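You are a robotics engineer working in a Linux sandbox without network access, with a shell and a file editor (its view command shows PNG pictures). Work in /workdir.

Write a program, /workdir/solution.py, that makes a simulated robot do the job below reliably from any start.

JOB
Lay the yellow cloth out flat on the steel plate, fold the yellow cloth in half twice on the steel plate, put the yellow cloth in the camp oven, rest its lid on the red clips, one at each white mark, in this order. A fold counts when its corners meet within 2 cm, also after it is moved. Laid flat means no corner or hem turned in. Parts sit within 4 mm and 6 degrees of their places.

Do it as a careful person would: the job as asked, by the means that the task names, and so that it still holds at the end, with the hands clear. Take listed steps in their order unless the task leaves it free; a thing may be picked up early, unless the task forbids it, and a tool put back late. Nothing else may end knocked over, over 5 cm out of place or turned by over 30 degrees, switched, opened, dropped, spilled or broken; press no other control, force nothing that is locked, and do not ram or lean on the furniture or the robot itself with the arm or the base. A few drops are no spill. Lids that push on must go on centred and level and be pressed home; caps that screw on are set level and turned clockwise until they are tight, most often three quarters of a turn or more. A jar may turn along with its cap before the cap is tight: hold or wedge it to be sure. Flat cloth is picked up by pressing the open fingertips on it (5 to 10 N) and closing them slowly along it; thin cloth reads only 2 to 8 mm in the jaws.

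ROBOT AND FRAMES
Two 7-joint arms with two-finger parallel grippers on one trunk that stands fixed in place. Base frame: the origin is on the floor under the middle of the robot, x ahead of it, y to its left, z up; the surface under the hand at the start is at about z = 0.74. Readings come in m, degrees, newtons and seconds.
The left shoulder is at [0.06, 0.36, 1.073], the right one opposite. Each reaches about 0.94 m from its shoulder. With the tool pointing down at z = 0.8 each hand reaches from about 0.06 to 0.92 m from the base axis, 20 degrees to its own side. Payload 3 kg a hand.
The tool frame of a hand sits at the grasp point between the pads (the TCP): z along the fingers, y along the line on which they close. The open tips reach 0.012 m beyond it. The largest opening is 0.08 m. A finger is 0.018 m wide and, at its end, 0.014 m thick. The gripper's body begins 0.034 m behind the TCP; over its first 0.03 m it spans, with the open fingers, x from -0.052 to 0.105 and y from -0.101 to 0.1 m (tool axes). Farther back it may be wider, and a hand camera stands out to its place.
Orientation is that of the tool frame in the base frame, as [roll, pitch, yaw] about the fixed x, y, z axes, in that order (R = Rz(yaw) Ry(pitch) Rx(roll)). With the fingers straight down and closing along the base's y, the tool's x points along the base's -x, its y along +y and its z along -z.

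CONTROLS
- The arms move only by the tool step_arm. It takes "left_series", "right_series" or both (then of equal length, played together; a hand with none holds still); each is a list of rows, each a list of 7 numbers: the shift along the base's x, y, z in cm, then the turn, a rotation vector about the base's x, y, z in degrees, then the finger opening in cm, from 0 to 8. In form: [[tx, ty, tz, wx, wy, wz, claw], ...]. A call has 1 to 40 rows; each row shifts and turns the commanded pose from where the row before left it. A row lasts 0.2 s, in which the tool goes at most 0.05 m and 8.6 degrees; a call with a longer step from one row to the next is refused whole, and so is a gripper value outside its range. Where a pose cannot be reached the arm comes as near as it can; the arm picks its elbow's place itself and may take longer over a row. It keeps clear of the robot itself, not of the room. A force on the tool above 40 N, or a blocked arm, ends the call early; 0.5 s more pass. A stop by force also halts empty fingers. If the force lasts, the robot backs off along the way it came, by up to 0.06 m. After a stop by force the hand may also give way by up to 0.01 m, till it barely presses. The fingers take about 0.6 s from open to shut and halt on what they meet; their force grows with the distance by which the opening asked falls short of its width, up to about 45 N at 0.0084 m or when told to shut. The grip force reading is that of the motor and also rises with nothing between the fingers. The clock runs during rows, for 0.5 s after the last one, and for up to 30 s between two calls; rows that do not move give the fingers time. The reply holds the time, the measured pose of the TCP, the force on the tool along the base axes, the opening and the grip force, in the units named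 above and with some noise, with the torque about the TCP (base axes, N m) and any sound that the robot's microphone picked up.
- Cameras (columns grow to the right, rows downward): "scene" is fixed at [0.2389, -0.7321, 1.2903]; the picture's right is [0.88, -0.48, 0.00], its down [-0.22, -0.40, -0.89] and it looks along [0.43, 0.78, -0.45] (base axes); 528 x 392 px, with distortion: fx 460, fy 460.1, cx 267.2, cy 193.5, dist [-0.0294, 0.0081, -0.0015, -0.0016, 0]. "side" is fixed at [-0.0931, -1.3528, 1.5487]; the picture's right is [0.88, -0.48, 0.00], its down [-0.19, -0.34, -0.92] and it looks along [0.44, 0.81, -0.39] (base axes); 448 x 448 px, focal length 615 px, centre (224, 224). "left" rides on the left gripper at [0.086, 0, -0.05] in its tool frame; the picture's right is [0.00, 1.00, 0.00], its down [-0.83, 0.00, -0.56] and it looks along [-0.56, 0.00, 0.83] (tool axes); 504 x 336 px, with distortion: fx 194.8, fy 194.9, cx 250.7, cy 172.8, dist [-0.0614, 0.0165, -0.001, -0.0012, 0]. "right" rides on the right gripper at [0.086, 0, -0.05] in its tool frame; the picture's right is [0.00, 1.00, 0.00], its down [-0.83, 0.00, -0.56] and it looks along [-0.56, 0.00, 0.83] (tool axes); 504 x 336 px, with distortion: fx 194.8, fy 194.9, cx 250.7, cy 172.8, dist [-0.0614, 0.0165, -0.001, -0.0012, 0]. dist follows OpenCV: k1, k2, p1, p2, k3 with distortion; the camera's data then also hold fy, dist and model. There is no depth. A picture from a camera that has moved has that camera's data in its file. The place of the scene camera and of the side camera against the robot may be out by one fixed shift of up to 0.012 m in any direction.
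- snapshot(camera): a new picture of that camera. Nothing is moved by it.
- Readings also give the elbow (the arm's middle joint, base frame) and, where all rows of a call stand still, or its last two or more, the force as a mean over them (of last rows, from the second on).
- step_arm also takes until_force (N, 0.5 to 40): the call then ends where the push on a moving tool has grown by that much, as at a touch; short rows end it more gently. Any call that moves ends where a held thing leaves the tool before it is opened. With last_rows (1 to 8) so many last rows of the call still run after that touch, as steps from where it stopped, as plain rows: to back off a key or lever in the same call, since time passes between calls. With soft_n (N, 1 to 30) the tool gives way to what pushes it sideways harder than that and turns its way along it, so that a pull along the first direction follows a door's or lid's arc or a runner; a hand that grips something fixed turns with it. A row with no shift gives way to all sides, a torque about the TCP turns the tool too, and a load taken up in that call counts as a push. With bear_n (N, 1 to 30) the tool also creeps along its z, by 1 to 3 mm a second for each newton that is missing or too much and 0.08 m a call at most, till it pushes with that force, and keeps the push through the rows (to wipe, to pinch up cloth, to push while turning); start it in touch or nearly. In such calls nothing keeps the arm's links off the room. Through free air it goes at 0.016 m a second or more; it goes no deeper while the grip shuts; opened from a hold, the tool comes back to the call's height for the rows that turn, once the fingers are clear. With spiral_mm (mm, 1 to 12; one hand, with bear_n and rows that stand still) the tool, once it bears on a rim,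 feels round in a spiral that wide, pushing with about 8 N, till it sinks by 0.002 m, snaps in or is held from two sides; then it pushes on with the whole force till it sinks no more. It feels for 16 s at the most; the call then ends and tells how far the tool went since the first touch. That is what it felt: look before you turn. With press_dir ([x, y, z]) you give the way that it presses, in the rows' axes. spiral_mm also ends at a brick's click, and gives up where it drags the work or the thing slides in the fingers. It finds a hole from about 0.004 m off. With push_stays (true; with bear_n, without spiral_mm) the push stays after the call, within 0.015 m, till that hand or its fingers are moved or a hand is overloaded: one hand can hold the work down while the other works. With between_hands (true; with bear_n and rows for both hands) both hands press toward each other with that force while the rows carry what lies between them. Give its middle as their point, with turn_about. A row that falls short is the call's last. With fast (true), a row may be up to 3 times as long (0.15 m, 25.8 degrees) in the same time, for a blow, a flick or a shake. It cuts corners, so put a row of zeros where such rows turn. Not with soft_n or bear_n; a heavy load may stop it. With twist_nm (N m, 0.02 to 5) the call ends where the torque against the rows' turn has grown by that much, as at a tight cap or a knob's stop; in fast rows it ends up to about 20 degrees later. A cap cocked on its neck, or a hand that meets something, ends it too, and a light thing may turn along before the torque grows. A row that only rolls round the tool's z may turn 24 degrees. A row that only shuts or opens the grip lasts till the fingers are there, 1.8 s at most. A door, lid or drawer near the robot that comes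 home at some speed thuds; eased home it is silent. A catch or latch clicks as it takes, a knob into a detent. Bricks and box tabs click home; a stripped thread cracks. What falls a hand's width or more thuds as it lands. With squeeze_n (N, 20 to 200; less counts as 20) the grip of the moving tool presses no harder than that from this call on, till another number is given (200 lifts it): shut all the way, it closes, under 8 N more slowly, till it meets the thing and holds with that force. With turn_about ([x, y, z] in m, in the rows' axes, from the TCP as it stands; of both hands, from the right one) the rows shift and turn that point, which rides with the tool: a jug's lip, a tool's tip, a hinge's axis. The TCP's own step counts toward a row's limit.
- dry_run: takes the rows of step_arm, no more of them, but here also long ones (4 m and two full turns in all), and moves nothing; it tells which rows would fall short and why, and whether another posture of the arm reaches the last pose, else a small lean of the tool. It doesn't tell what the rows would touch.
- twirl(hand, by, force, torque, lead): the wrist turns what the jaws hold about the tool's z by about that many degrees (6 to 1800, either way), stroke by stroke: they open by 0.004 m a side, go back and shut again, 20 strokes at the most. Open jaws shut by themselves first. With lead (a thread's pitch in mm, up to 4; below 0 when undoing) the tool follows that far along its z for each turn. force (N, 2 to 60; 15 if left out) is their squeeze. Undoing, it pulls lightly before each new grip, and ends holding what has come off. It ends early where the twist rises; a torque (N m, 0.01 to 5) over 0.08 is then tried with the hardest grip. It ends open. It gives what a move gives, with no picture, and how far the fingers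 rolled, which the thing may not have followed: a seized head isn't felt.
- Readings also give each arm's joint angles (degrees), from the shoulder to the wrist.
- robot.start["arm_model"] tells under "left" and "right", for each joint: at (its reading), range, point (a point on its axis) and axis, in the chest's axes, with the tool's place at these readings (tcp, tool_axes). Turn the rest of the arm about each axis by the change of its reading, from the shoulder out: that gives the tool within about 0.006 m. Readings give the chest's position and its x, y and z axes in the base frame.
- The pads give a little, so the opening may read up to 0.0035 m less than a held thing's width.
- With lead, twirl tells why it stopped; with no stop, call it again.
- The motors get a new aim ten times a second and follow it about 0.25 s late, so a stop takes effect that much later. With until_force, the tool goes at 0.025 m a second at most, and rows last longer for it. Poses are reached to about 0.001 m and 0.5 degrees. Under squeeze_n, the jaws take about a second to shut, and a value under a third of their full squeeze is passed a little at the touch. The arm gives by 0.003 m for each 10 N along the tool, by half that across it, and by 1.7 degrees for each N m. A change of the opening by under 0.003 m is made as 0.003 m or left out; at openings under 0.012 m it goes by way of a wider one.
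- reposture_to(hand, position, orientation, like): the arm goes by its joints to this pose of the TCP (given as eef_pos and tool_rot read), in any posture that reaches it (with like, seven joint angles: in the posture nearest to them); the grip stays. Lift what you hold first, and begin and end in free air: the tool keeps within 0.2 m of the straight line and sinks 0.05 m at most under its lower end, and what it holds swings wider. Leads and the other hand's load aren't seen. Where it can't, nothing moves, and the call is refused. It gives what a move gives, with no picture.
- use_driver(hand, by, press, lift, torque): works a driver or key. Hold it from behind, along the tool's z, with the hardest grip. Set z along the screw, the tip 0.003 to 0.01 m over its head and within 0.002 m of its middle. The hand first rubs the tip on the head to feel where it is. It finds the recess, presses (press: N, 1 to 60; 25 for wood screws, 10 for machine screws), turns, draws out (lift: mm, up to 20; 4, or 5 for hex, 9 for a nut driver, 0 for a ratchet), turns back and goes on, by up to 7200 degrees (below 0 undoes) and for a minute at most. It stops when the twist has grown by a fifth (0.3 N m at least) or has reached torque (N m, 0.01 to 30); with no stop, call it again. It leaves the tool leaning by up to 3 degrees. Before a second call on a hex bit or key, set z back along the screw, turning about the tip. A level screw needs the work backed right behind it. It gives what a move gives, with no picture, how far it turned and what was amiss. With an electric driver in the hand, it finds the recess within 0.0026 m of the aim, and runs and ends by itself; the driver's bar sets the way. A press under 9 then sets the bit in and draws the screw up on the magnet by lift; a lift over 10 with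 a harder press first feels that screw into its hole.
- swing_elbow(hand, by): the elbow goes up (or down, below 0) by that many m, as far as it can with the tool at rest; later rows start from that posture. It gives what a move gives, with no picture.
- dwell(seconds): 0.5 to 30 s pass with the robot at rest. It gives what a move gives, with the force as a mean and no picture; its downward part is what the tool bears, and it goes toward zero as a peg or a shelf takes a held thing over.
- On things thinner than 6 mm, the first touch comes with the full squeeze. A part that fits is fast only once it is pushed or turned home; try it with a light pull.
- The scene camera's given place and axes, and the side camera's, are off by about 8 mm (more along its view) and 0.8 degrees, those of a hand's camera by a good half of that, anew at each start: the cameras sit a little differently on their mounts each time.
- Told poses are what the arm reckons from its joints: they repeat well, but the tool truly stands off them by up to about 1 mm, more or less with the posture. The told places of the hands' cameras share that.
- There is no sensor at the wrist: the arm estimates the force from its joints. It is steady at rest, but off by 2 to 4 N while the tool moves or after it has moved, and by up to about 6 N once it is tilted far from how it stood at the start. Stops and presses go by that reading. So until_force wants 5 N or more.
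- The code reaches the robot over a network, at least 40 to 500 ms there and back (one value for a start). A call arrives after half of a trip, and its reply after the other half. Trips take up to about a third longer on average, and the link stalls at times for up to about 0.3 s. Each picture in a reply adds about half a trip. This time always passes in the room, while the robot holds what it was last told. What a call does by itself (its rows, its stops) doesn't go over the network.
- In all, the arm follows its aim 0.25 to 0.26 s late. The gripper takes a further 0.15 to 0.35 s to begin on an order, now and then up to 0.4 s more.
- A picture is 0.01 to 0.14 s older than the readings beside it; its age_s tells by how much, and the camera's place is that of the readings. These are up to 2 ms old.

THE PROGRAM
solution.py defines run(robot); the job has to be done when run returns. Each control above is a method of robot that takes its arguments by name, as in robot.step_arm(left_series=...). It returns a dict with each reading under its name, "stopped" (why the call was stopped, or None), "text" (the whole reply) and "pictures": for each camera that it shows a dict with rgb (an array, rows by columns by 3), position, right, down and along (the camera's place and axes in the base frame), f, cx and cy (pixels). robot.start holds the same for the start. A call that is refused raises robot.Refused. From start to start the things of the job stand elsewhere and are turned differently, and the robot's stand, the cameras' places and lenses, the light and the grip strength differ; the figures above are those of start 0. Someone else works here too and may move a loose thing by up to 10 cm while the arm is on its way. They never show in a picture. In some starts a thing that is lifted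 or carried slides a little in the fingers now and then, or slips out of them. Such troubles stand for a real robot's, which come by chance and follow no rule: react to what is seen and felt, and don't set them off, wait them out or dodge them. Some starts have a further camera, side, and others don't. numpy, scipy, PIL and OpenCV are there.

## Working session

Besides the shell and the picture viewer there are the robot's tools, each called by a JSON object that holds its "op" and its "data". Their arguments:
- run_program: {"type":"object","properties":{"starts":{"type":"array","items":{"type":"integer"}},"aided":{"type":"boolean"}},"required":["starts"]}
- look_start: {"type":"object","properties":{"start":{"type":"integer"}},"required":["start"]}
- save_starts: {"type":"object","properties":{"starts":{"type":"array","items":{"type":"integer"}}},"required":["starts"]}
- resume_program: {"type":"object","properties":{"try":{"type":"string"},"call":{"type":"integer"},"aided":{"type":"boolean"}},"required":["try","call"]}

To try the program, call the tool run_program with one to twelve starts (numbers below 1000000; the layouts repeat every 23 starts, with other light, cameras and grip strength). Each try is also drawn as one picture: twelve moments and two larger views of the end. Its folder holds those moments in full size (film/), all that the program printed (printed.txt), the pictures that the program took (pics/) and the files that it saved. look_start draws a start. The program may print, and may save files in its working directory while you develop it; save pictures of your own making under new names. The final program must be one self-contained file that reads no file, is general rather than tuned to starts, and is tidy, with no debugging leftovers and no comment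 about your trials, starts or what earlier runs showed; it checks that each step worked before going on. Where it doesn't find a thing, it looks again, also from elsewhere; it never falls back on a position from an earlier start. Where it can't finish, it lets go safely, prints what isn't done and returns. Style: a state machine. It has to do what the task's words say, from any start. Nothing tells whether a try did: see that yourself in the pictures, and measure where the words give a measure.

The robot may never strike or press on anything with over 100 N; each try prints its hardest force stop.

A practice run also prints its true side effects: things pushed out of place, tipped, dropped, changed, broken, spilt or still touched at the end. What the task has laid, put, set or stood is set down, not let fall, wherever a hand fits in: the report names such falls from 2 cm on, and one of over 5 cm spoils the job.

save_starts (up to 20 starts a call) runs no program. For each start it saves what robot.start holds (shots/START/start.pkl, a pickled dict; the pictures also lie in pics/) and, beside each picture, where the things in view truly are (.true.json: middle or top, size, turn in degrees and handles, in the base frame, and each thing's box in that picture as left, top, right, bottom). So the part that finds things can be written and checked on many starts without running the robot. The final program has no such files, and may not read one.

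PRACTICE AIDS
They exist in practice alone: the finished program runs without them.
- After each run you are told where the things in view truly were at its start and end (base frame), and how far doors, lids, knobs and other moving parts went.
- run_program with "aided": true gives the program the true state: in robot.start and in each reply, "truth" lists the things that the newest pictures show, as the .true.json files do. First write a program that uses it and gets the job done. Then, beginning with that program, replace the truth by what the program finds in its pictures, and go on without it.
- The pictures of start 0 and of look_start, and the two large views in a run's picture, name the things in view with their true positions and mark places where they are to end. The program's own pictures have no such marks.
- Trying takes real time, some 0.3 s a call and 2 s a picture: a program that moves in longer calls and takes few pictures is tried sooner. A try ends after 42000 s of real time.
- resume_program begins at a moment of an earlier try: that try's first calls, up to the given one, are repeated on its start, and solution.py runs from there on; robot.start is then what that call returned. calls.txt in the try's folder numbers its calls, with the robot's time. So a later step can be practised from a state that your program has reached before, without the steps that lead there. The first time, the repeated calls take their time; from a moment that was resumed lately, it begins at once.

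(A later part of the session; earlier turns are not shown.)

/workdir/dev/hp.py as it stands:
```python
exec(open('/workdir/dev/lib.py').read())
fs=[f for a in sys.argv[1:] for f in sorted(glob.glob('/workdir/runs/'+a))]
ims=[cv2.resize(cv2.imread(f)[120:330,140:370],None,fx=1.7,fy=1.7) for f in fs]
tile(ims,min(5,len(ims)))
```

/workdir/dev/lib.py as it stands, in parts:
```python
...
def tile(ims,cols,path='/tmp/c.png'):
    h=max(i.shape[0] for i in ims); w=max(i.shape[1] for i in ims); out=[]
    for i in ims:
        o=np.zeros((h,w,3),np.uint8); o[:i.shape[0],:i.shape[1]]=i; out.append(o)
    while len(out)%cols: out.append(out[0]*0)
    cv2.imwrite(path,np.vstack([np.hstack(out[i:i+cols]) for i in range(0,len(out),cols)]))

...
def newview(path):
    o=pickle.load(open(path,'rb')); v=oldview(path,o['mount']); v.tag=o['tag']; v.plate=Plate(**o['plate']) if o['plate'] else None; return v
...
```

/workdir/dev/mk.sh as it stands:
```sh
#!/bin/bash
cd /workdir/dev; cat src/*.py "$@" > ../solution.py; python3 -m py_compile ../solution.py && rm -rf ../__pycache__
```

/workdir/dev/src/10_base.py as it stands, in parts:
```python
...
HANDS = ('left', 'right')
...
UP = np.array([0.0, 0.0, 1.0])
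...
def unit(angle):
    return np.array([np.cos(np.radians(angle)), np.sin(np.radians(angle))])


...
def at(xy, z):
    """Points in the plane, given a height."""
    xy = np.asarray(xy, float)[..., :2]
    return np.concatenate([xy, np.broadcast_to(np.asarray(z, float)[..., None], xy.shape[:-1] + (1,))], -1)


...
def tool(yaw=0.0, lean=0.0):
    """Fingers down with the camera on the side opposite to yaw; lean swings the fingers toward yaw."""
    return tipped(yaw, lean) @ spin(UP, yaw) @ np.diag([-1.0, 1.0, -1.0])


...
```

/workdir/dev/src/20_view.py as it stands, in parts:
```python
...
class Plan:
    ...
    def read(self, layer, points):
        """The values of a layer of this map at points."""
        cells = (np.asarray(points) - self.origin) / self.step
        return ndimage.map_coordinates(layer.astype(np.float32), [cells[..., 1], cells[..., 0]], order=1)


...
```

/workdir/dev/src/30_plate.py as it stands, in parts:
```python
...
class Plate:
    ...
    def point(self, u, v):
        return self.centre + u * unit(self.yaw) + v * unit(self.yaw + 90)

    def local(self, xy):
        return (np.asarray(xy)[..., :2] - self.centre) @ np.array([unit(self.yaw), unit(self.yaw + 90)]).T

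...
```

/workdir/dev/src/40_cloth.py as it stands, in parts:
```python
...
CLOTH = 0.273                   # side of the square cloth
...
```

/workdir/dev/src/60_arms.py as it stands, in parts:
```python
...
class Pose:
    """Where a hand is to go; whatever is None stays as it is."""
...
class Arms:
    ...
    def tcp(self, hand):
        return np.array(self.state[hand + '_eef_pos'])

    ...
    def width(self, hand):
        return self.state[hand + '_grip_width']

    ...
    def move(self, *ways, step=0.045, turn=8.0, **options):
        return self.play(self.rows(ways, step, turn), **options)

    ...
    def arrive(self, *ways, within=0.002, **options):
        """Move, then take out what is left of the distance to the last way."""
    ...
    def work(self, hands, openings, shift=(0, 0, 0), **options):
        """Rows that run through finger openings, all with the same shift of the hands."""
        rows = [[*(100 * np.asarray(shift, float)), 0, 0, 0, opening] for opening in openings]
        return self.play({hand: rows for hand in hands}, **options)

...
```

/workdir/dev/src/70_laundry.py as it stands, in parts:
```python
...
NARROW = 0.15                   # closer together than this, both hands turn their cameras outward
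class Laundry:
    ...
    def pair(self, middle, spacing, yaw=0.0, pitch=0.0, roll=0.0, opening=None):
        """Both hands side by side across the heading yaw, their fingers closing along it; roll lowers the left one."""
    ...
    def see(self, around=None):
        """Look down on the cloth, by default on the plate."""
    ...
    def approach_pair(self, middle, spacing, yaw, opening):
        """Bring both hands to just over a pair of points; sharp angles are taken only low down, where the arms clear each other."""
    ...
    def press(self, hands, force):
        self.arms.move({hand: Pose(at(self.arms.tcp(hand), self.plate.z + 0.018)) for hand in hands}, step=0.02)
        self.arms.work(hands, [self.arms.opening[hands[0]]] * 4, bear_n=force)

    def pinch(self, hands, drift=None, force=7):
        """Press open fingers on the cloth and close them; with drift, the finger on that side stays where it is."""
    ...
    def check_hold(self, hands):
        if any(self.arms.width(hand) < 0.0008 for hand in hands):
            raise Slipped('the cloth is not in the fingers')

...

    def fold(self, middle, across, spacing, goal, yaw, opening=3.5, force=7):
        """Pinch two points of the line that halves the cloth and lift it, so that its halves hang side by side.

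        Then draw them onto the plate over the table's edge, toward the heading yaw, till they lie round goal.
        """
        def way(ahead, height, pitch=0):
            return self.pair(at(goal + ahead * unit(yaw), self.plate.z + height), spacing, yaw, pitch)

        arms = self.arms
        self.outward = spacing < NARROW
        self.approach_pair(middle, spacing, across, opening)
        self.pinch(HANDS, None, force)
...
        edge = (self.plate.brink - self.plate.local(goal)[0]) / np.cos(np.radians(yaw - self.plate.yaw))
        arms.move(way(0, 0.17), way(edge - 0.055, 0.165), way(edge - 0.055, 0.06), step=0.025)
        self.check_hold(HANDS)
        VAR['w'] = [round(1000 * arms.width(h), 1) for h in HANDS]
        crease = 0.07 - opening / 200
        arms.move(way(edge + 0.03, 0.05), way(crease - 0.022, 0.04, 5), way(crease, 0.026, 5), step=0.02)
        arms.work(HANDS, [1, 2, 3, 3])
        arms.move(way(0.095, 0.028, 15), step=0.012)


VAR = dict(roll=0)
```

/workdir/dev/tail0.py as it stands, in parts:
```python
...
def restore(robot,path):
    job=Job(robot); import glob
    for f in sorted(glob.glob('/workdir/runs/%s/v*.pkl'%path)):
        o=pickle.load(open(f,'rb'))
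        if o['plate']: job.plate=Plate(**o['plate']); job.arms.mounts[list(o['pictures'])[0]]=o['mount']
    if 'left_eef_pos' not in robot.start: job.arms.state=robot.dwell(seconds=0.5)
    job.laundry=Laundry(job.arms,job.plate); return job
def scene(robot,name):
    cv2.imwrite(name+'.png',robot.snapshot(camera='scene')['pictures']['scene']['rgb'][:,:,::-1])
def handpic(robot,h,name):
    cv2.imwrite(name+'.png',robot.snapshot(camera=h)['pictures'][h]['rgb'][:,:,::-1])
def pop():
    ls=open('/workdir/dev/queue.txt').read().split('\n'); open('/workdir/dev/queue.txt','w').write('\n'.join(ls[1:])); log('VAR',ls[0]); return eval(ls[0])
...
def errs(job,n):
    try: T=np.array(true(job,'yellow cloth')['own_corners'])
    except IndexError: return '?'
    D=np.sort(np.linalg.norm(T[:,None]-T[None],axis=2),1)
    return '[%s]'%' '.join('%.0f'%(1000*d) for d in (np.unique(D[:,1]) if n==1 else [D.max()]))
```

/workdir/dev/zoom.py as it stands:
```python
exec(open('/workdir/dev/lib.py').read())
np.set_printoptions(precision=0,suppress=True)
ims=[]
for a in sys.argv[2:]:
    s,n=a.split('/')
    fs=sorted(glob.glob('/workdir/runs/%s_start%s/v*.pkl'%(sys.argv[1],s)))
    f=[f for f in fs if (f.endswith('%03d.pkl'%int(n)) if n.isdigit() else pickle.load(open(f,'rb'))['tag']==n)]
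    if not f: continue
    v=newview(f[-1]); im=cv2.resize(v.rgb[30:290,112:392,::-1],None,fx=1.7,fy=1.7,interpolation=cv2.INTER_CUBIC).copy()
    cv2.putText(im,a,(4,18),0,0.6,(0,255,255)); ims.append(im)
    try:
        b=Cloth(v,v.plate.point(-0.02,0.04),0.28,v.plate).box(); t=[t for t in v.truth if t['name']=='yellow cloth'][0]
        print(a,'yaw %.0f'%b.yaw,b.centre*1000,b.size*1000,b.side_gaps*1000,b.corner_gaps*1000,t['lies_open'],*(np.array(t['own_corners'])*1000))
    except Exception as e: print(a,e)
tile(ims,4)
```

```bash
cd /workdir/dev; python3 zoom.py 041 3/fold1 3/fold2; cp /tmp/c.png /tmp/a.png; python3 hp.py '041_start3/o*.png'; python3 -c "
import cv2,numpy as np
a=cv2.imread('/tmp/a.png')[:,:952]; b=cv2.imread('/tmp/c.png'); b=cv2.resize(b,None,fx=a.shape[0]/b.shape[0],fy=a.shape[0]/b.shape[0]); cv2.imwrite('/tmp/c.png',np.hstack([a,b[:a.shape[0]]]))"; awk '/fold1/{f=1} f' ../runs/041_start3/log.txt | cut -c1-150 | sed -n 3,16p
```

```text
3/fold1 yaw 9 [677. 113.] [138. 279.] [6. 2. 3. 2.] [0. 1. 0. 0.] 0.51 [632. -36. 742.] [632. -29. 741.] [590. 241. 741.] [589. 237. 745.]
3/fold2 yaw -8 [653. 154.] [171. 157.] [32. 23. 35. 57.] [19. 22. 33.  1.] 0.32 [592.  80. 742.] [553. 170. 741.] [551. 161. 743.] [592.  82. 743.]
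  328.3 l(619 126 1012) e31 y-179 w40.0 F(1 -2 2) r(579 -149 986) e-32 y-81 w39.7 F(-2 0 -0)  
  337.2 l(644 275 958) e40 y-135 w40.0 F(1 -1 1) r(645 -65 957) e-28 y45 w39.7 F(0 1 -1)  
  340.8 l(738 124 846) e31 y-171 w40.0 F(-0 -1 0) r(616 104 847) e-13 y9 w39.7 F(1 0 -1)  
  342.3 l(738 123 782) e31 y-171 w40.0 F(1 -2 1) r(616 103 782) e-12 y9 w39.7 F(-0 -0 -1)  
  343.6 l(738 122 756) e30 y-171 w40.0 F(0 -1 1) r(616 104 758) e-11 y9 w39.7 F(-0 -0 5)  
  345.4 l(737 122 755) e30 y-171 w40.0 F(-1 -1 8) r(616 104 757) e-11 y9 w39.7 F(-2 1 10) {'bear_n': 7} 
  353.5 l(737 122 755) e30 y-171 w3.5 F(1 -1 7) r(617 104 758) e-11 y9 w2.9 F(-1 -1 8) {'bear_n': 7} 
  354.8 l(737 122 755) e30 y-171 w3.5 F(1 -1 7) r(617 104 758) e-11 y9 w2.9 F(1 -1 6) {'bear_n': 7} 
  358.5 l(731 140 879) e34 y-155 w3.5 F(0 -2 1) r(620 87 878) e-17 y25 w2.9 F(0 1 -2)  
  364.0 l(494 210 797) e37 y-93 w3.5 F(-0 -1 1) r(489 88 797) e-22 y87 w2.9 F(-1 1 0)  
  367.6 l(718 199 764) e36 y-94 w3.5 F(0 -1 2) r(711 76 764) e-22 y88 w2.9 F(0 1 -0)  
  369.6 l(718 200 762) e36 y-94 w29.9 F(0 -1 2) r(712 76 764) e-22 y88 w29.6 F(-0 2 1)  
  371.3 l(763 196 766) e36 y-96 w29.9 F(-0 -1 1) r(756 73 765) e-21 y90 w29.6 F(-1 2 -1)  
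  372.7 l(762 197 837) e36 y-96 w29.9 F(-1 -2 0) r(756 74 836) e-22 y90 w29.6 F(-2 1 -0)  
```

View /tmp/c.png

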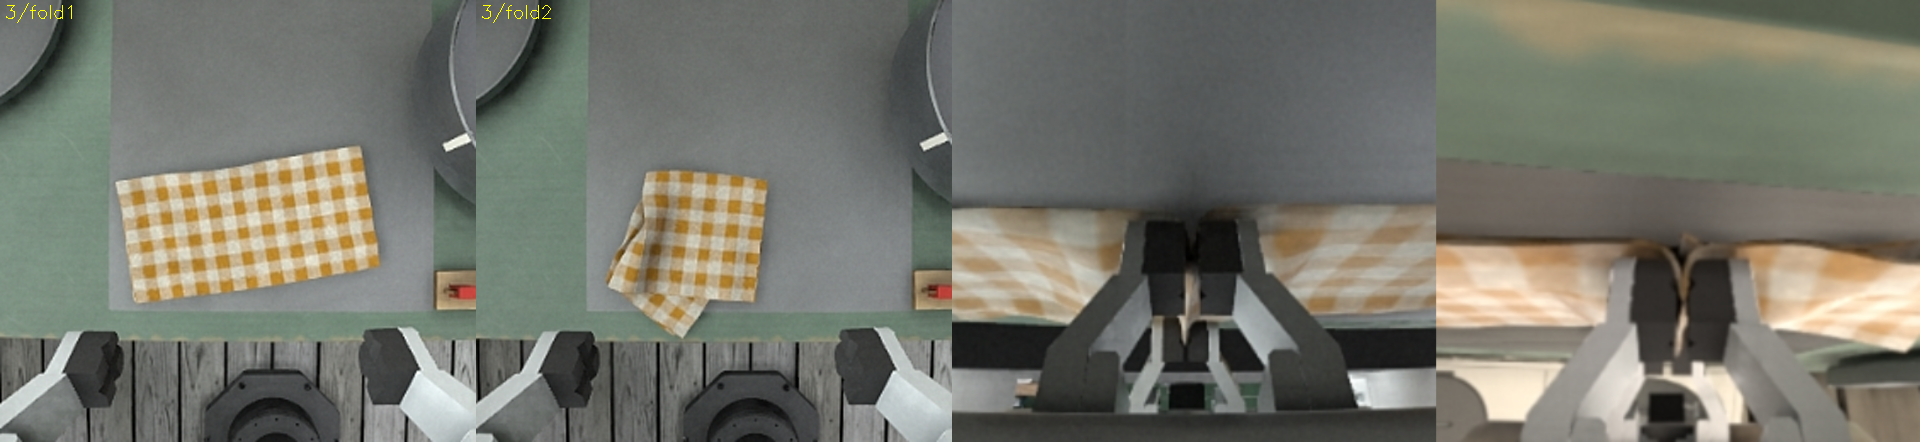

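```bash
cd /workdir/dev; grep snapshot ../runs/041_start3/calls.txt | tail -6 | tr '\n' ';'; cat > exp21.py <<'E'
def run(robot):
    job=restore(robot,'032_start3'); arms=job.arms; L=job.laundry; pl=job.plate
    arms.opening={'left':8,'right':3}
    c=np.array([0.675,0.115]); yaw=7.6; a=unit(yaw); b=unit(yaw+90)
    op=pop(); L.outward=True
    L.approach_pair(c-0.002*a,0.124,yaw-90,op)
    P=L.pair(at(c-0.002*a,0.785),0.124,yaw-90)
    arms.move({'right':Pose(at(c-0.11*a,0.80),P['right'].axes,8)})
    L.pinch(('left',))
    p=arms.tcp('left'); handpic(robot,'right','o0')
    for k,(h,d) in enumerate(((0.02,0.0),(0.04,0.0),(0.06,0.005),(0.08,0.01))):
        arms.move({'left':Pose(p+[0,0,h]-at(a*d,0))},{'left':Pose()},step=0.01); handpic(robot,'right','o%d'%(k+1))
    arms.move({'right':Pose(at(c-0.02*a-0.12*b,0.9),tool(90,10))}); handpic(robot,'right','p')
    scene(robot,'s')
E
printf '5\n' > queue.txt; ./mk.sh tail0.py exp21.py
```

```text
119 269.1 s snapshot;125 278.4 s snapshot;147 326.4 s snapshot;158 355.2 s snapshot;159 355.8 s snapshot;171 382.3 s snapshot;
```

{"op": "resume_program", "data": {"try": "032_start3", "call": 140, "aided": true}}

```text
start 3: the program ran to its end; ended at 364 s after 23 calls; force stops 0; side effects: ov cloth is still touched; picture: runs/042_start3/film.png
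truly, at the start (base frame, m): yellow cloth middle [0.676, 0.537, 0.759], its own corners [[0.671, 0.546, 0.741], [0.682, 0.451, 0.746], [0.697, 0.456, 0.763], [0.602, 0.611, 0.741]], 29% lying open; steel plate top [0.765, 0.085, 0.74], turned -90.0 degrees; oven top [0.815, -0.189, 0.766], turned -96.0 degrees; camp oven middle [0.815, -0.189, 0.786], turned -96.0 degrees; rim clip middle [0.605, -0.122, 0.76], turned -89.0 degrees; rim clip middle [0.606, -0.176, 0.76], turned -89.0 degrees; rim clip middle [0.607, -0.23, 0.76], turned -89.0 degrees; rim clip middle [0.608, -0.284, 0.76], turned -89.0 degrees; rim clip middle [0.609, -0.338, 0.76], turned -89.0 degrees; camp oven lid middle [0.929, 0.452, 0.766], turned -105.0 degrees; clip board middle [0.607, -0.23, 0.752], turned -89.0 degrees
truly, at the end (base frame, m): yellow cloth middle [0.684, 0.116, 0.768], its own corners [[0.653, 0.004, 0.742], [0.652, 0.008, 0.741], [0.631, 0.226, 0.741], [0.63, 0.224, 0.745]], 34% lying open; steel plate top [0.765, 0.085, 0.74], turned -90.0 degrees; oven top [0.815, -0.189, 0.766], turned -96.0 degrees; camp oven middle [0.815, -0.189, 0.786], turned -96.0 degrees; rim clip middle [0.605, -0.122, 0.76], turned -89.0 degrees; rim clip middle [0.606, -0.176, 0.76], turned -89.0 degrees; rim clip middle [0.607, -0.23, 0.76], turned -89.0 degrees; rim clip middle [0.608, -0.284, 0.76], turned -89.0 degrees; rim clip middle [0.609, -0.338, 0.76], turned -89.0 degrees; camp oven lid middle [0.929, 0.452, 0.766], turned -105.0 degrees; clip board middle [0.607, -0.23, 0.752], turned -89.0 degrees; camp oven leaflet middle [1.107, 0.041, 0.873], turned -90.0 degrees
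```

```bash
cd /workdir/dev; python3 - <<'E'
exec(open('lib.py').read())
ims=[cv2.imread(f) for f in sorted(glob.glob('/workdir/runs/042_start3/[op]*.png')) ]
ims=[cv2.resize(i[90:330,40:460],None,fx=1.4,fy=1.4) for i in ims]
tile(ims,3)
E
```

```text
(no output)
```

View /tmp/c.png

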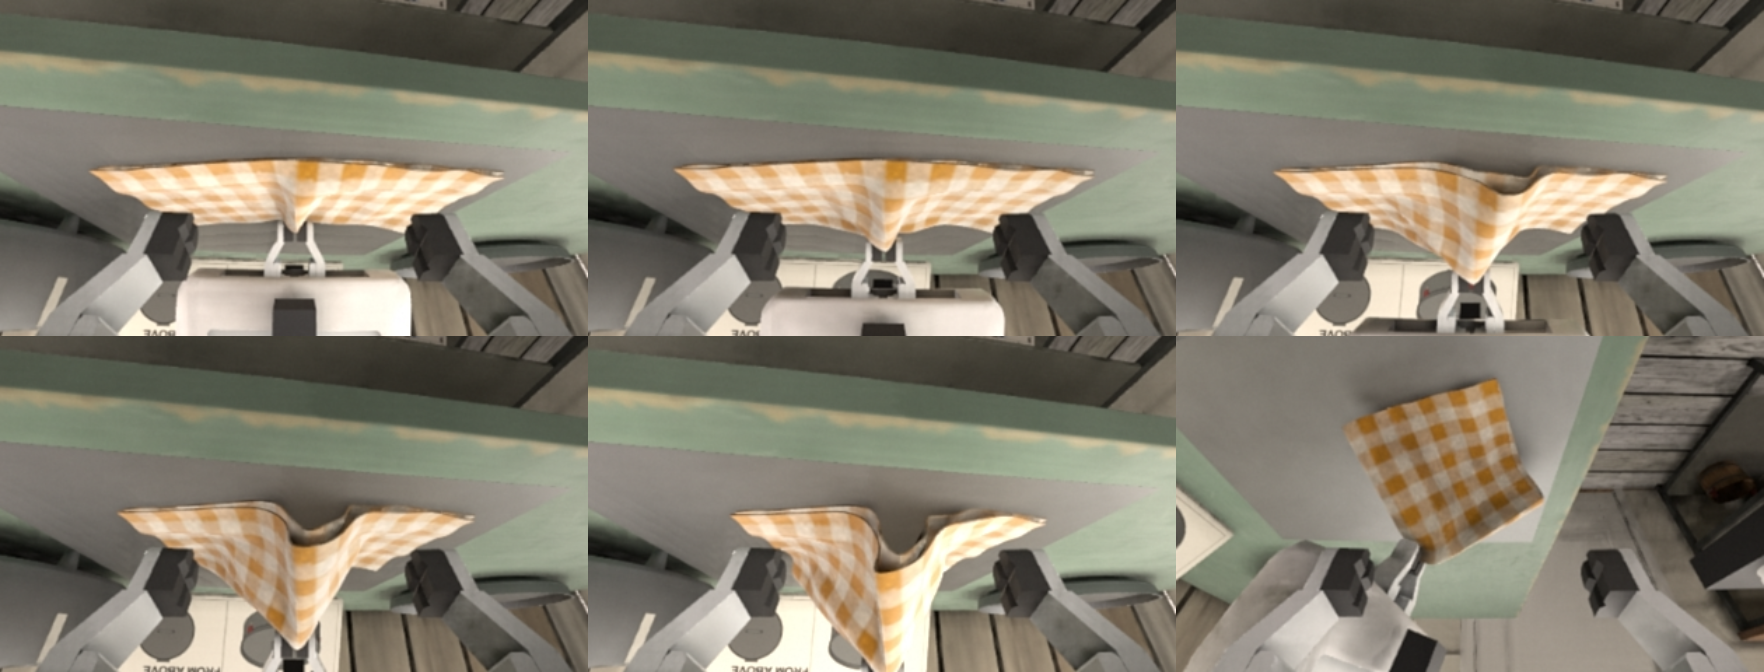

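```bash
cd /workdir/dev; cat > exp21.py <<'E'
def run(robot):
    job=restore(robot,'032_start3'); arms=job.arms; L=job.laundry; pl=job.plate
    arms.opening={'left':8,'right':3}
    c=np.array([0.675,0.115]); yaw=7.6; a=unit(yaw); b=unit(yaw+90)
    op,hr,hl=pop(); L.outward=True; sp=0.115; n=[0]
    def pic(): arms.work(HANDS[1:],[arms.opening['right']]*2); handpic(robot,'right','o%d'%n[0]); n[0]+=1
    L.approach_pair(c+0.002*a,sp,yaw-90,op)
    L.pinch(HANDS); pic()
    l,r=arms.tcp('left'),arms.tcp('right'); w=[arms.width(h) for h in HANDS]
    def way(hl,hr): return {'left':Pose(l+[0,0,hl]-at(a*(sp-np.sqrt(sp**2-(hl-hr)**2)),0)),'right':Pose(r+[0,0,hr])}
    arms.move(way(hr,hr),step=0.01); pic()
    arms.move(way(hl,hr),step=0.01); pic()
    arms.work(('right',),[1,2,3,4]); pic()
    arms.move({'right':Pose(r+[0,0,0.004])},step=0.01); pic()
    arms.work(('right',),[3,2,1,0,0,0]); pic()
    w+=[arms.width(h) for h in HANDS]
    goal=pl.point(-0.1,0.055); y2=pl.yaw-3; across=yaw-90; middle=c; sp2=sp-0.004
    def way(ahead,height,pitch=0): return L.pair(at(goal+ahead*unit(y2),pl.z+height),sp2,y2,pitch)
    arms.move(L.pair(at(middle,pl.z+0.11),sp2,across),L.pair(at(middle,pl.z+0.145),sp2,-65),step=0.02)
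    edge=(pl.brink-pl.local(goal)[0]); pic()
    arms.move(way(0,0.17),way(edge-0.055,0.165),way(edge-0.055,0.06),step=0.025)
    arms.move(way(edge+0.03,0.05),way(0.03,0.04,5),way(0.052,0.026,5),step=0.02)
    arms.work(HANDS,[1,2,3,3]); arms.move(way(0.095,0.028,15),step=0.012)
    TAG[0]='fold2'; L.see(); print(op,hr,hl,np.round(np.array(w)*1000,1),errs(job,2))
E
cat > hq.py <<'E'
exec(open('/workdir/dev/lib.py').read())
ims=[]
for r in sys.argv[1:]:
    d=glob.glob('/workdir/runs/%s_start*'%r)[0]
    ims+=[cv2.resize(cv2.imread(f)[140:320,130:370][::-1,::-1],None,fx=1.6,fy=1.6) for f in sorted(glob.glob(d+'/o*.png'))]
    fs=sorted(glob.glob(d+'/v*.pkl'))
    if fs: ims.append(cv2.resize(newview(fs[-1]).rgb[110:254,130:322,::-1],None,fx=2,fy=2))
tile(ims,min(4,len(ims)))
E
printf '3.5,0.025,0.06\n' > queue.txt; ./mk.sh tail0.py exp21.py
```

```text
(no output)
```

{"op": "resume_program", "data": {"try": "032_start3", "call": 140, "aided": true}}

```text
start 3: the program ran to its end; ended at 401 s after 41 calls; force stops 0; side effects: none; picture: runs/043_start3/film.png
truly, at the start (base frame, m): yellow cloth middle [0.676, 0.537, 0.759], its own corners [[0.671, 0.546, 0.741], [0.682, 0.451, 0.746], [0.697, 0.456, 0.763], [0.602, 0.611, 0.741]], 29% lying open; steel plate top [0.765, 0.085, 0.74], turned -90.0 degrees; oven top [0.815, -0.189, 0.766], turned -96.0 degrees; camp oven middle [0.815, -0.189, 0.786], turned -96.0 degrees; rim clip middle [0.605, -0.122, 0.76], turned -89.0 degrees; rim clip middle [0.606, -0.176, 0.76], turned -89.0 degrees; rim clip middle [0.607, -0.23, 0.76], turned -89.0 degrees; rim clip middle [0.608, -0.284, 0.76], turned -89.0 degrees; rim clip middle [0.609, -0.338, 0.76], turned -89.0 degrees;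 camp oven lid middle [0.929, 0.452, 0.766], turned -105.0 degrees; clip board middle [0.607, -0.23, 0.752], turned -89.0 degrees
truly, at the end (base frame, m): yellow cloth middle [0.695, 0.131, 0.749], its own corners [[0.656, 0.087, 0.742], [0.635, 0.081, 0.741], [0.633, 0.059, 0.741], [0.643, 0.06, 0.742]], 26% lying open; steel plate top [0.765, 0.085, 0.74], turned -90.0 degrees; oven top [0.815, -0.189, 0.766], turned -96.0 degrees; camp oven middle [0.815, -0.189, 0.786], turned -96.0 degrees; rim clip middle [0.605, -0.122, 0.76], turned -89.0 degrees; rim clip middle [0.606, -0.176, 0.76], turned -89.0 degrees; rim clip middle [0.607, -0.23, 0.76], turned -89.0 degrees; rim clip middle [0.608, -0.284, 0.76], turned -89.0 degrees; rim clip middle [0.609, -0.338, 0.76], turned -89.0 degrees; camp oven lid middle [0.929, 0.452, 0.766], turned -105.0 degrees; clip board middle [0.607, -0.23, 0.752], turned -89.0 degrees
3.5 0.025 0.06 [4.1 2.3 3.8 4.1] [36]
```

```bash
cd /workdir/dev; python3 hq.py 043
```

```text
(no output)
```

View /tmp/c.png

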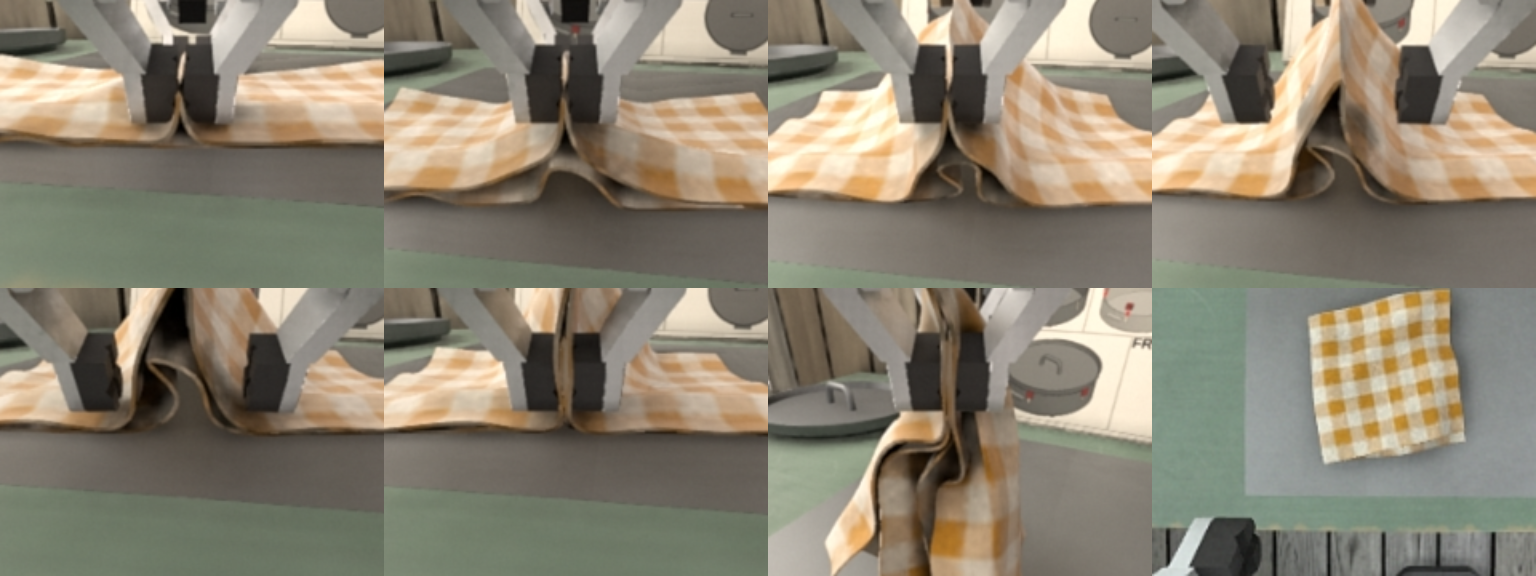

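```bash
cd /workdir/dev; python3 - <<'E'
p='src/70_laundry.py'; s=open(p).read()
a=s.index("    def fold("); b=s.index("VAR = dict")
s=s[:a]+'''    def take_ridge(self, middle, spacing, across, layers):
        """Pinch two points of the line that halves the cloth; returns how far below that line the fingertips hold it.

        A pinch takes only the top layer. Lifted a little, it draws a lower layer up into a ridge
        beneath it; each hand in turn then takes that ridge by its faces.
        """
        arms = self.arms
        self.outward = spacing < NARROW
        self.approach_pair(middle, spacing, across, VAR['op'] if layers > 1 else 3.5)
        self.pinch(HANDS)
        if layers == 1:
            return 0.017
        low = {hand: arms.tcp(hand) + 0.003 * UP for hand in HANDS}
        arms.arrive({hand: Pose(low[hand] + VAR['lift'] * UP) for hand in HANDS}, step=0.01)
        PIC(self)
        for hand in HANDS[::-1]:
            arms.work((hand,), [1.5, 3, 4, 4])
            arms.arrive({hand: Pose(low[hand])}, step=0.01)
            arms.work((hand,), [3, 2, 1, 0, 0])
        PIC(self)
        VAR['w'] = [round(1000 * arms.width(h), 1) for h in HANDS]
        return VAR['op'] / 200 + VAR['lift'] - 0.003

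    def fold(self, middle, across, spacing, layers, goal, yaw):
        """Lift the cloth by the line that halves it, so that its halves hang side by side.

        Then draw them onto the plate over the table's edge, toward the heading yaw, till they lie round goal.
        """
        def way(ahead, height, pitch=0):
            return self.pair(at(goal + ahead * unit(yaw), self.plate.z + height), spacing, yaw, pitch)

        arms = self.arms
        loop = self.take_ridge(middle, spacing, across, layers)
        arms.move(self.pair(at(middle, self.plate.z + 0.11), spacing, across),
                  self.pair(at(middle, self.plate.z + 0.145), spacing, max(across, -65)), step=0.02)
        edge = (self.plate.brink - self.plate.local(goal)[0]) / np.cos(np.radians(yaw - self.plate.yaw))
        arms.move(way(0, 0.17), way(edge - 0.055, 0.165), way(edge - 0.055, 0.06), step=0.025)
        self.check_hold(HANDS)
        crease = CLOTH / 4 - loop
        arms.move(way(edge + 0.03, 0.05), way(crease - 0.022, 0.04, 5), way(crease, 0.026, 5), step=0.02)
        PIC(self, 1)
        arms.work(HANDS, [1, 2, 3, 3])
        arms.move(way(CLOTH / 4 + 0.027, 0.028, 15), step=0.012)


def PIC(*a): pass
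'''+s[b:]
s=s.replace("VAR = dict(roll=0)","VAR = dict(roll=200, op=3.5, lift=0.02)")
open(p,'w').write(s)
E
cat > exp21.py <<'E'
NP=[0]
def PIC(self,k=0):
    handpic(self.arms.robot,'right','o%d'%NP[0]); NP[0]+=1
def run(robot):
    job=restore(robot,'032_start3'); arms=job.arms; L=job.laundry; pl=job.plate
    arms.opening={'left':8,'right':3}
    c=np.array([0.675,0.115]); yaw=7.6; a=unit(yaw)
    VAR['op'],VAR['lift'],sp=pop()
    L.fold(c+(0.0685-0.009-sp/2)*a,yaw-90,sp,2,pl.point(-0.1,0.055),pl.yaw-3)
    TAG[0]='fold2'; L.see(); print(VAR,errs(job,2))
E
printf '3.5,0.02,0.115\n3,0.024,0.105\n' > queue.txt; ./mk.sh tail0.py exp21.py
```

```text
(no output)
```

{"op": "resume_program", "data": {"try": "032_start3", "call": 140, "aided": true}}

```text
start 3: the program ran to its end; ended at 409 s after 33 calls; force stops 0; side effects: none; picture: runs/044_start3/film.png
truly, at the start (base frame, m): yellow cloth middle [0.676, 0.537, 0.759], its own corners [[0.671, 0.546, 0.741], [0.682, 0.451, 0.746], [0.697, 0.456, 0.763], [0.602, 0.611, 0.741]], 29% lying open; steel plate top [0.765, 0.085, 0.74], turned -90.0 degrees; oven top [0.815, -0.189, 0.766], turned -96.0 degrees; camp oven middle [0.815, -0.189, 0.786], turned -96.0 degrees; rim clip middle [0.605, -0.122, 0.76], turned -89.0 degrees; rim clip middle [0.606, -0.176, 0.76], turned -89.0 degrees; rim clip middle [0.607, -0.23, 0.76], turned -89.0 degrees; rim clip middle [0.608, -0.284, 0.76], turned -89.0 degrees; rim clip middle [0.609, -0.338, 0.76], turned -89.0 degrees; camp oven lid middle [0.929, 0.452, 0.766], turned -105.0 degrees; clip board middle [0.607, -0.23, 0.752], turned -89.0 degrees
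truly, at the end (base frame, m): yellow cloth middle [0.698, 0.131, 0.744], its own corners [[0.652, 0.057, 0.741], [0.636, 0.066, 0.741], [0.631, 0.06, 0.742], [0.643, 0.057, 0.747]], 27% lying open; steel plate top [0.765, 0.085, 0.74], turned -90.0 degrees; oven top [0.815, -0.189, 0.766], turned -96.0 degrees; camp oven middle [0.815, -0.189, 0.786], turned -96.0 degrees; rim clip middle [0.605, -0.122, 0.76], turned -89.0 degrees; rim clip middle [0.606, -0.176, 0.76], turned -89.0 degrees; rim clip middle [0.607, -0.23, 0.76], turned -89.0 degrees; rim clip middle [0.608, -0.284, 0.76], turned -89.0 degrees; rim clip middle [0.609, -0.338, 0.76], turned -89.0 degrees; camp oven lid middle [0.929, 0.452, 0.766], turned -105.0 degrees; clip board middle [0.607, -0.23, 0.752], turned -89.0 degrees
{'roll': 200, 'op': 3.5, 'lift': 0.02, 'w': [3.5, 3.8]} [21]
```

{"op": "resume_program", "data": {"try": "032_start3", "call": 140, "aided": true}}

```text
start 3: the program crashed; ended at 342 s after 10 calls; force stops 0; side effects: ov cloth is still touched; picture: runs/045_start3/film.png
truly, at the start (base frame, m): yellow cloth middle [0.676, 0.537, 0.759], its own corners [[0.671, 0.546, 0.741], [0.682, 0.451, 0.746], [0.697, 0.456, 0.763], [0.602, 0.611, 0.741]], 29% lying open; steel plate top [0.765, 0.085, 0.74], turned -90.0 degrees; oven top [0.815, -0.189, 0.766], turned -96.0 degrees; camp oven middle [0.815, -0.189, 0.786], turned -96.0 degrees; rim clip middle [0.605, -0.122, 0.76], turned -89.0 degrees; rim clip middle [0.606, -0.176, 0.76], turned -89.0 degrees; rim clip middle [0.607, -0.23, 0.76], turned -89.0 degrees; rim clip middle [0.608, -0.284, 0.76], turned -89.0 degrees; rim clip middle [0.609, -0.338, 0.76], turned -89.0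 degrees; camp oven lid middle [0.929, 0.452, 0.766], turned -105.0 degrees; clip board middle [0.607, -0.23, 0.752], turned -89.0 degrees
truly, at the end (base frame, m): yellow cloth middle [0.673, 0.115, 0.743], its own corners [[0.621, -0.017, 0.742], [0.622, -0.015, 0.741], [0.598, 0.239, 0.741], [0.596, 0.23, 0.745]], 47% lying open; steel plate top [0.765, 0.085, 0.74], turned -90.0 degrees; oven top [0.815, -0.189, 0.766], turned -96.0 degrees; camp oven middle [0.815, -0.189, 0.786], turned -96.0 degrees; rim clip middle [0.605, -0.122, 0.76], turned -89.0 degrees; rim clip middle [0.606, -0.176, 0.76], turned -89.0 degrees; rim clip middle [0.607, -0.23, 0.76], turned -89.0 degrees; rim clip middle [0.608, -0.284, 0.76], turned -89.0 degrees; rim clip middle [0.609, -0.338, 0.76], turned -89.0 degrees; camp oven lid middle [0.929, 0.452, 0.766], turned -105.0 degrees; clip board middle [0.607, -0.23, 0.752], turned -89.0 degrees; camp oven leaflet middle [1.107, 0.041, 0.873], turned -90.0 degrees
Traceback (most recent call last):
  File "solution.py", line 937, in run
    L.fold(c+(0.0685-0.009-sp/2)*a,yaw-90,sp,2,pl.point(-0.1,0.055),pl.yaw-3)
    ~~~~~~^^^^^^^^^^^^^^^^^^^^^^^^^^^^^^^^^^^^^^^^^^^^^^^^^^^^^^^^^^^^^^^^^^^
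  File "solution.py", line 834, in fold
    loop = self.take_ridge(middle, spacing, across, layers)
  File "solution.py", line 811, in take_ridge
    self.pinch(HANDS)
    ~~~~~~~~~~^^^^^^^
  File "solution.py", line 712, in pinch
    self.check_hold(hands)
    ~~~~~~~~~~~~~~~^^^^^^^
  File "solution.py", line 716, in check_hold
    raise Slipped('the cloth is not in the fingers')
<run_path>.Slipped: the cloth is not in the fingers
```

```bash
cd /workdir/dev; python3 hq.py 044 045
```

```text
(no output)
```

View /tmp/c.png

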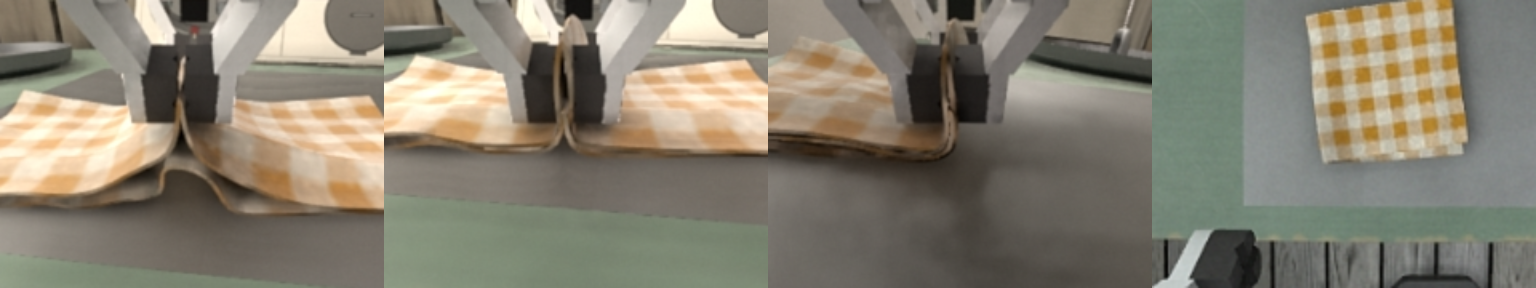

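```bash
cd /workdir/dev; python3 - <<'E'
p='src/70_laundry.py'; s=open(p).read()
a=s.index("    def take_ridge("); b=s.index("    def fold(")
s=s[:a]+'''    def take_ridge(self, middle, spacing, across, layers):
        """Pinch two points of the line that halves the cloth; returns how far below that line the fingertips hold it.

        A pinch takes only the top layer, except at a crease. So where there are two layers, the right hand
        just starts a buckle; the left one lifts the crease, and the right one takes the rising ridge by its faces.
        """
        arms = self.arms
        self.outward = spacing < NARROW
        self.approach_pair(middle, spacing, across, VAR['op'] if layers > 1 else 3.5)
        if layers == 1:
            self.pinch(HANDS)
            return 0.017
        self.press(HANDS, 7)
        low = arms.tcp('right') + 0.004 * UP
        arms.work(HANDS, np.arange(VAR['op'] - 0.4, VAR['op'] - VAR['seed'] - 0.01, -0.4), bear_n=7)
        arms.work(HANDS, [arms.opening['left']] * 2, bear_n=7)
        arms.move({'right': Pose(low)})
        self.pinch(('left',))
        PIC(self)
        sag = spacing - np.sqrt(spacing ** 2 - VAR['lift'] ** 2)
        arms.move({'left': Pose(arms.tcp('left') + VAR['lift'] * UP - VAR['sag'] * sag * at(unit(across + 90), 0)), 'right': Pose(opening=5.5)}, step=0.008)
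        arms.arrive({'right': Pose(low)})
        PIC(self)
        arms.work(('right',), [5, 4, 3, 2, 1, 0, 0])
        PIC(self)
        VAR['w'] = [round(1000 * arms.width(h), 1) for h in HANDS]
        return VAR['op'] / 200

'''+s[b:]
s=s.replace("""        self.arms.move({hand: Pose(at(self.arms.tcp(hand), self.plate.z + 0.018)) for hand in hands}, step=0.02)
""","""        high = {hand: Pose(at(self.arms.tcp(hand), self.plate.z + 0.018)) for hand in hands if self.arms.tcp(hand)[2] > self.plate.z + 0.02}
        if high:
            self.arms.move(high, step=0.02)
""").replace("        PIC(self, 1)\n","")
open(p,'w').write(s)
s=open('exp21.py').read()
s=s.replace("VAR['op'],VAR['lift'],sp=pop()","VAR['op'],VAR['seed'],VAR['lift'],VAR['sag'],sp=pop()")
open('exp21.py','w').write(s)
E
printf '5,1.2,0.05,1,0.11\n4.6,0.8,0.045,0.5,0.105\n' > queue.txt; ./mk.sh tail0.py exp21.py
```

```text
(no output)
```

{"op": "resume_program", "data": {"try": "032_start3", "call": 140, "aided": true}}

```text
start 3: the program ran to its end; ended at 393 s after 32 calls; force stops 0; side effects: none; picture: runs/046_start3/film.png
truly, at the start (base frame, m): yellow cloth middle [0.676, 0.537, 0.759], its own corners [[0.671, 0.546, 0.741], [0.682, 0.451, 0.746], [0.697, 0.456, 0.763], [0.602, 0.611, 0.741]], 29% lying open; steel plate top [0.765, 0.085, 0.74], turned -90.0 degrees; oven top [0.815, -0.189, 0.766], turned -96.0 degrees; camp oven middle [0.815, -0.189, 0.786], turned -96.0 degrees; rim clip middle [0.605, -0.122, 0.76], turned -89.0 degrees; rim clip middle [0.606, -0.176, 0.76], turned -89.0 degrees; rim clip middle [0.607, -0.23, 0.76], turned -89.0 degrees; rim clip middle [0.608, -0.284, 0.76], turned -89.0 degrees; rim clip middle [0.609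, -0.338, 0.76], turned -89.0 degrees; camp oven lid middle [0.929, 0.452, 0.766], turned -105.0 degrees; clip board middle [0.607, -0.23, 0.752], turned -89.0 degrees
truly, at the end (base frame, m): yellow cloth middle [0.693, 0.131, 0.744], its own corners [[0.643, 0.057, 0.741], [0.632, 0.063, 0.741], [0.628, 0.058, 0.742], [0.642, 0.057, 0.747]], 27% lying open; steel plate top [0.765, 0.085, 0.74], turned -90.0 degrees; oven top [0.815, -0.189, 0.766], turned -96.0 degrees; camp oven middle [0.815, -0.189, 0.786], turned -96.0 degrees; rim clip middle [0.605, -0.122, 0.76], turned -89.0 degrees; rim clip middle [0.606, -0.176, 0.76], turned -89.0 degrees; rim clip middle [0.607, -0.23, 0.76], turned -89.0 degrees; rim clip middle [0.608, -0.284, 0.76], turned -89.0 degrees; rim clip middle [0.609, -0.338, 0.76], turned -89.0 degrees; camp oven lid middle [0.929, 0.452, 0.766], turned -105.0 degrees; clip board middle [0.607, -0.23, 0.752], turned -89.0 degrees
{'roll': 200, 'op': 5, 'lift': 0.05, 'seed': 1.2, 'sag': 1, 'w': [2.6, 4.1]} [15]
```

{"op": "resume_program", "data": {"try": "032_start3", "call": 140, "aided": true}}

```text
start 3: the program ran to its end; ended at 386 s after 33 calls; force stops 0; side effects: none; picture: runs/047_start3/film.png
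truly, at the start (base frame, m): yellow cloth middle [0.676, 0.537, 0.759], its own corners [[0.671, 0.546, 0.741], [0.682, 0.451, 0.746], [0.697, 0.456, 0.763], [0.602, 0.611, 0.741]], 29% lying open; steel plate top [0.765, 0.085, 0.74], turned -90.0 degrees; oven top [0.815, -0.189, 0.766], turned -96.0 degrees; camp oven middle [0.815, -0.189, 0.786], turned -96.0 degrees; rim clip middle [0.605, -0.122, 0.76], turned -89.0 degrees; rim clip middle [0.606, -0.176, 0.76], turned -89.0 degrees; rim clip middle [0.607, -0.23, 0.76], turned -89.0 degrees; rim clip middle [0.608, -0.284, 0.76], turned -89.0 degrees; rim clip middle [0.609, -0.338, 0.76], turned -89.0 degrees; camp oven lid middle [0.929, 0.452, 0.766], turned -105.0 degrees; clip board middle [0.607, -0.23, 0.752], turned -89.0 degrees
truly, at the end (base frame, m): yellow cloth middle [0.696, 0.129, 0.744], its own corners [[0.645, 0.058, 0.741], [0.636, 0.063, 0.741], [0.632, 0.056, 0.742], [0.643, 0.056, 0.746]], 27% lying open; steel plate top [0.765, 0.085, 0.74], turned -90.0 degrees; oven top [0.815, -0.189, 0.766], turned -96.0 degrees; camp oven middle [0.815, -0.189, 0.786], turned -96.0 degrees; rim clip middle [0.605, -0.122, 0.76], turned -89.0 degrees; rim clip middle [0.606, -0.176, 0.76], turned -89.0 degrees; rim clip middle [0.607, -0.23, 0.76], turned -89.0 degrees; rim clip middle [0.608, -0.284, 0.76], turned -89.0 degrees; rim clip middle [0.609, -0.338, 0.76], turned -89.0 degrees; camp oven lid middle [0.929, 0.452, 0.766], turned -105.0 degrees; clip board middle [0.607, -0.23, 0.752], turned -89.0 degrees
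{'roll': 200, 'op': 4.6, 'lift': 0.045, 'seed': 0.8, 'sag': 0.5, 'w': [2.9, 3.5]} [13]
```

```bash
cd /workdir/dev; python3 hq.py 046 047
```

```text
(no output)
```

View /tmp/c.png

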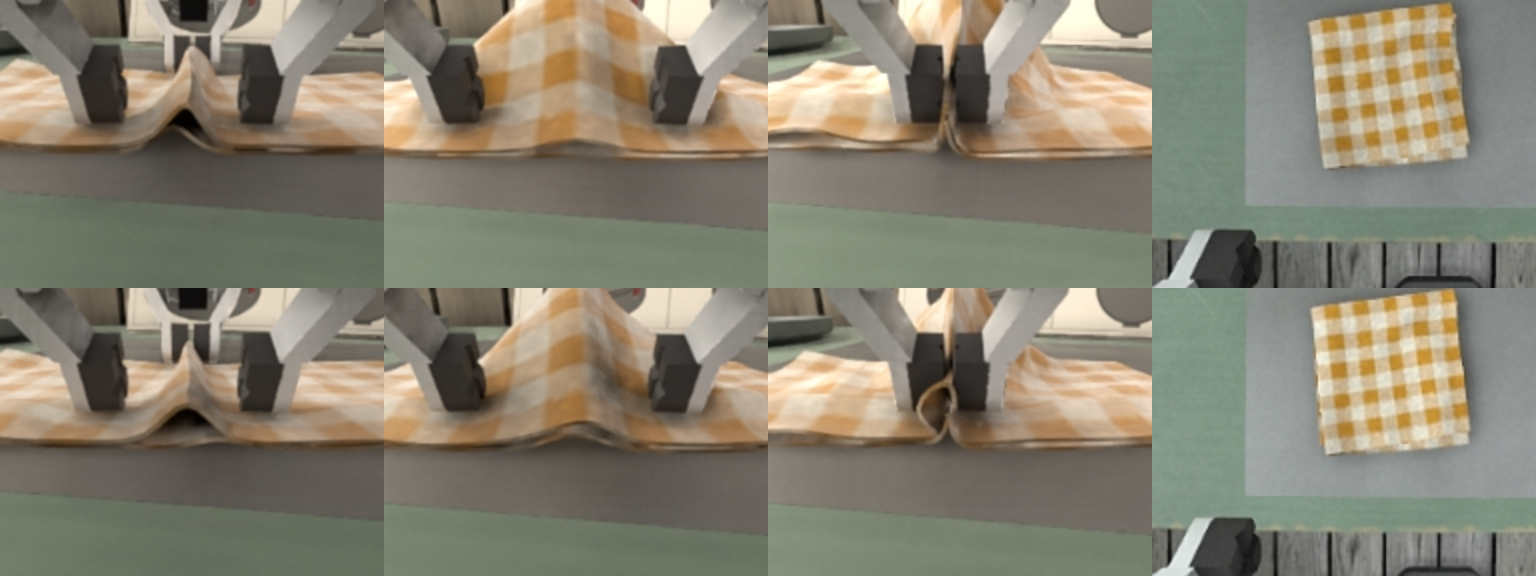

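```bash
cd /workdir/dev; sed -i "s/low = arms.tcp('right') + 0.004 \* UP/low = arms.tcp('right') + VAR['h'] * UP/" src/70_laundry.py; python3 - <<'E'
s=open('exp21.py').read()
s=s.replace("VAR['sag'],sp=pop()","VAR['sag'],sp,m,VAR['h']=pop()").replace("0.0685-0.009-","0.0685-m-")
open('exp21.py','w').write(s)
E
printf '5,0.8,0.06,0.5,0.11,0.005,0.008\n6,0.8,0.07,0.6,0.115,0.005,0.012\n' > queue.txt; ./mk.sh tail0.py exp21.py
```

```text
(no output)
```

{"op": "resume_program", "data": {"try": "032_start3", "call": 140, "aided": true}}

```text
start 3: the program ran to its end; ended at 395 s after 32 calls; force stops 0; side effects: none; picture: runs/048_start3/film.png
truly, at the start (base frame, m): yellow cloth middle [0.676, 0.537, 0.759], its own corners [[0.671, 0.546, 0.741], [0.682, 0.451, 0.746], [0.697, 0.456, 0.763], [0.602, 0.611, 0.741]], 29% lying open; steel plate top [0.765, 0.085, 0.74], turned -90.0 degrees; oven top [0.815, -0.189, 0.766], turned -96.0 degrees; camp oven middle [0.815, -0.189, 0.786], turned -96.0 degrees; rim clip middle [0.605, -0.122, 0.76], turned -89.0 degrees; rim clip middle [0.606, -0.176, 0.76], turned -89.0 degrees; rim clip middle [0.607, -0.23, 0.76], turned -89.0 degrees; rim clip middle [0.608, -0.284, 0.76], turned -89.0 degrees; rim clip middle [0.609, -0.338, 0.76], turned -89.0 degrees; camp oven lid middle [0.929, 0.452, 0.766], turned -105.0 degrees; clip board middle [0.607, -0.23, 0.752], turned -89.0 degrees
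truly, at the end (base frame, m): yellow cloth middle [0.694, 0.12, 0.744], its own corners [[0.654, 0.043, 0.741], [0.635, 0.052, 0.741], [0.636, 0.044, 0.742], [0.643, 0.044, 0.746]], 27% lying open; steel plate top [0.765, 0.085, 0.74], turned -90.0 degrees; oven top [0.815, -0.189, 0.766], turned -96.0 degrees; camp oven middle [0.815, -0.189, 0.786], turned -96.0 degrees; rim clip middle [0.605, -0.122, 0.76], turned -89.0 degrees; rim clip middle [0.606, -0.176, 0.76], turned -89.0 degrees; rim clip middle [0.607, -0.23, 0.76], turned -89.0 degrees; rim clip middle [0.608, -0.284, 0.76], turned -89.0 degrees; rim clip middle [0.609, -0.338, 0.76], turned -89.0 degrees; camp oven lid middle [0.929, 0.452, 0.766], turned -105.0 degrees; clip board middle [0.607, -0.23, 0.752], turned -89.0 degrees
{'roll': 200, 'op': 5, 'lift': 0.06, 'seed': 0.8, 'sag': 0.5, 'h': 0.008, 'w': [4.1, 7.2]} [21]
```

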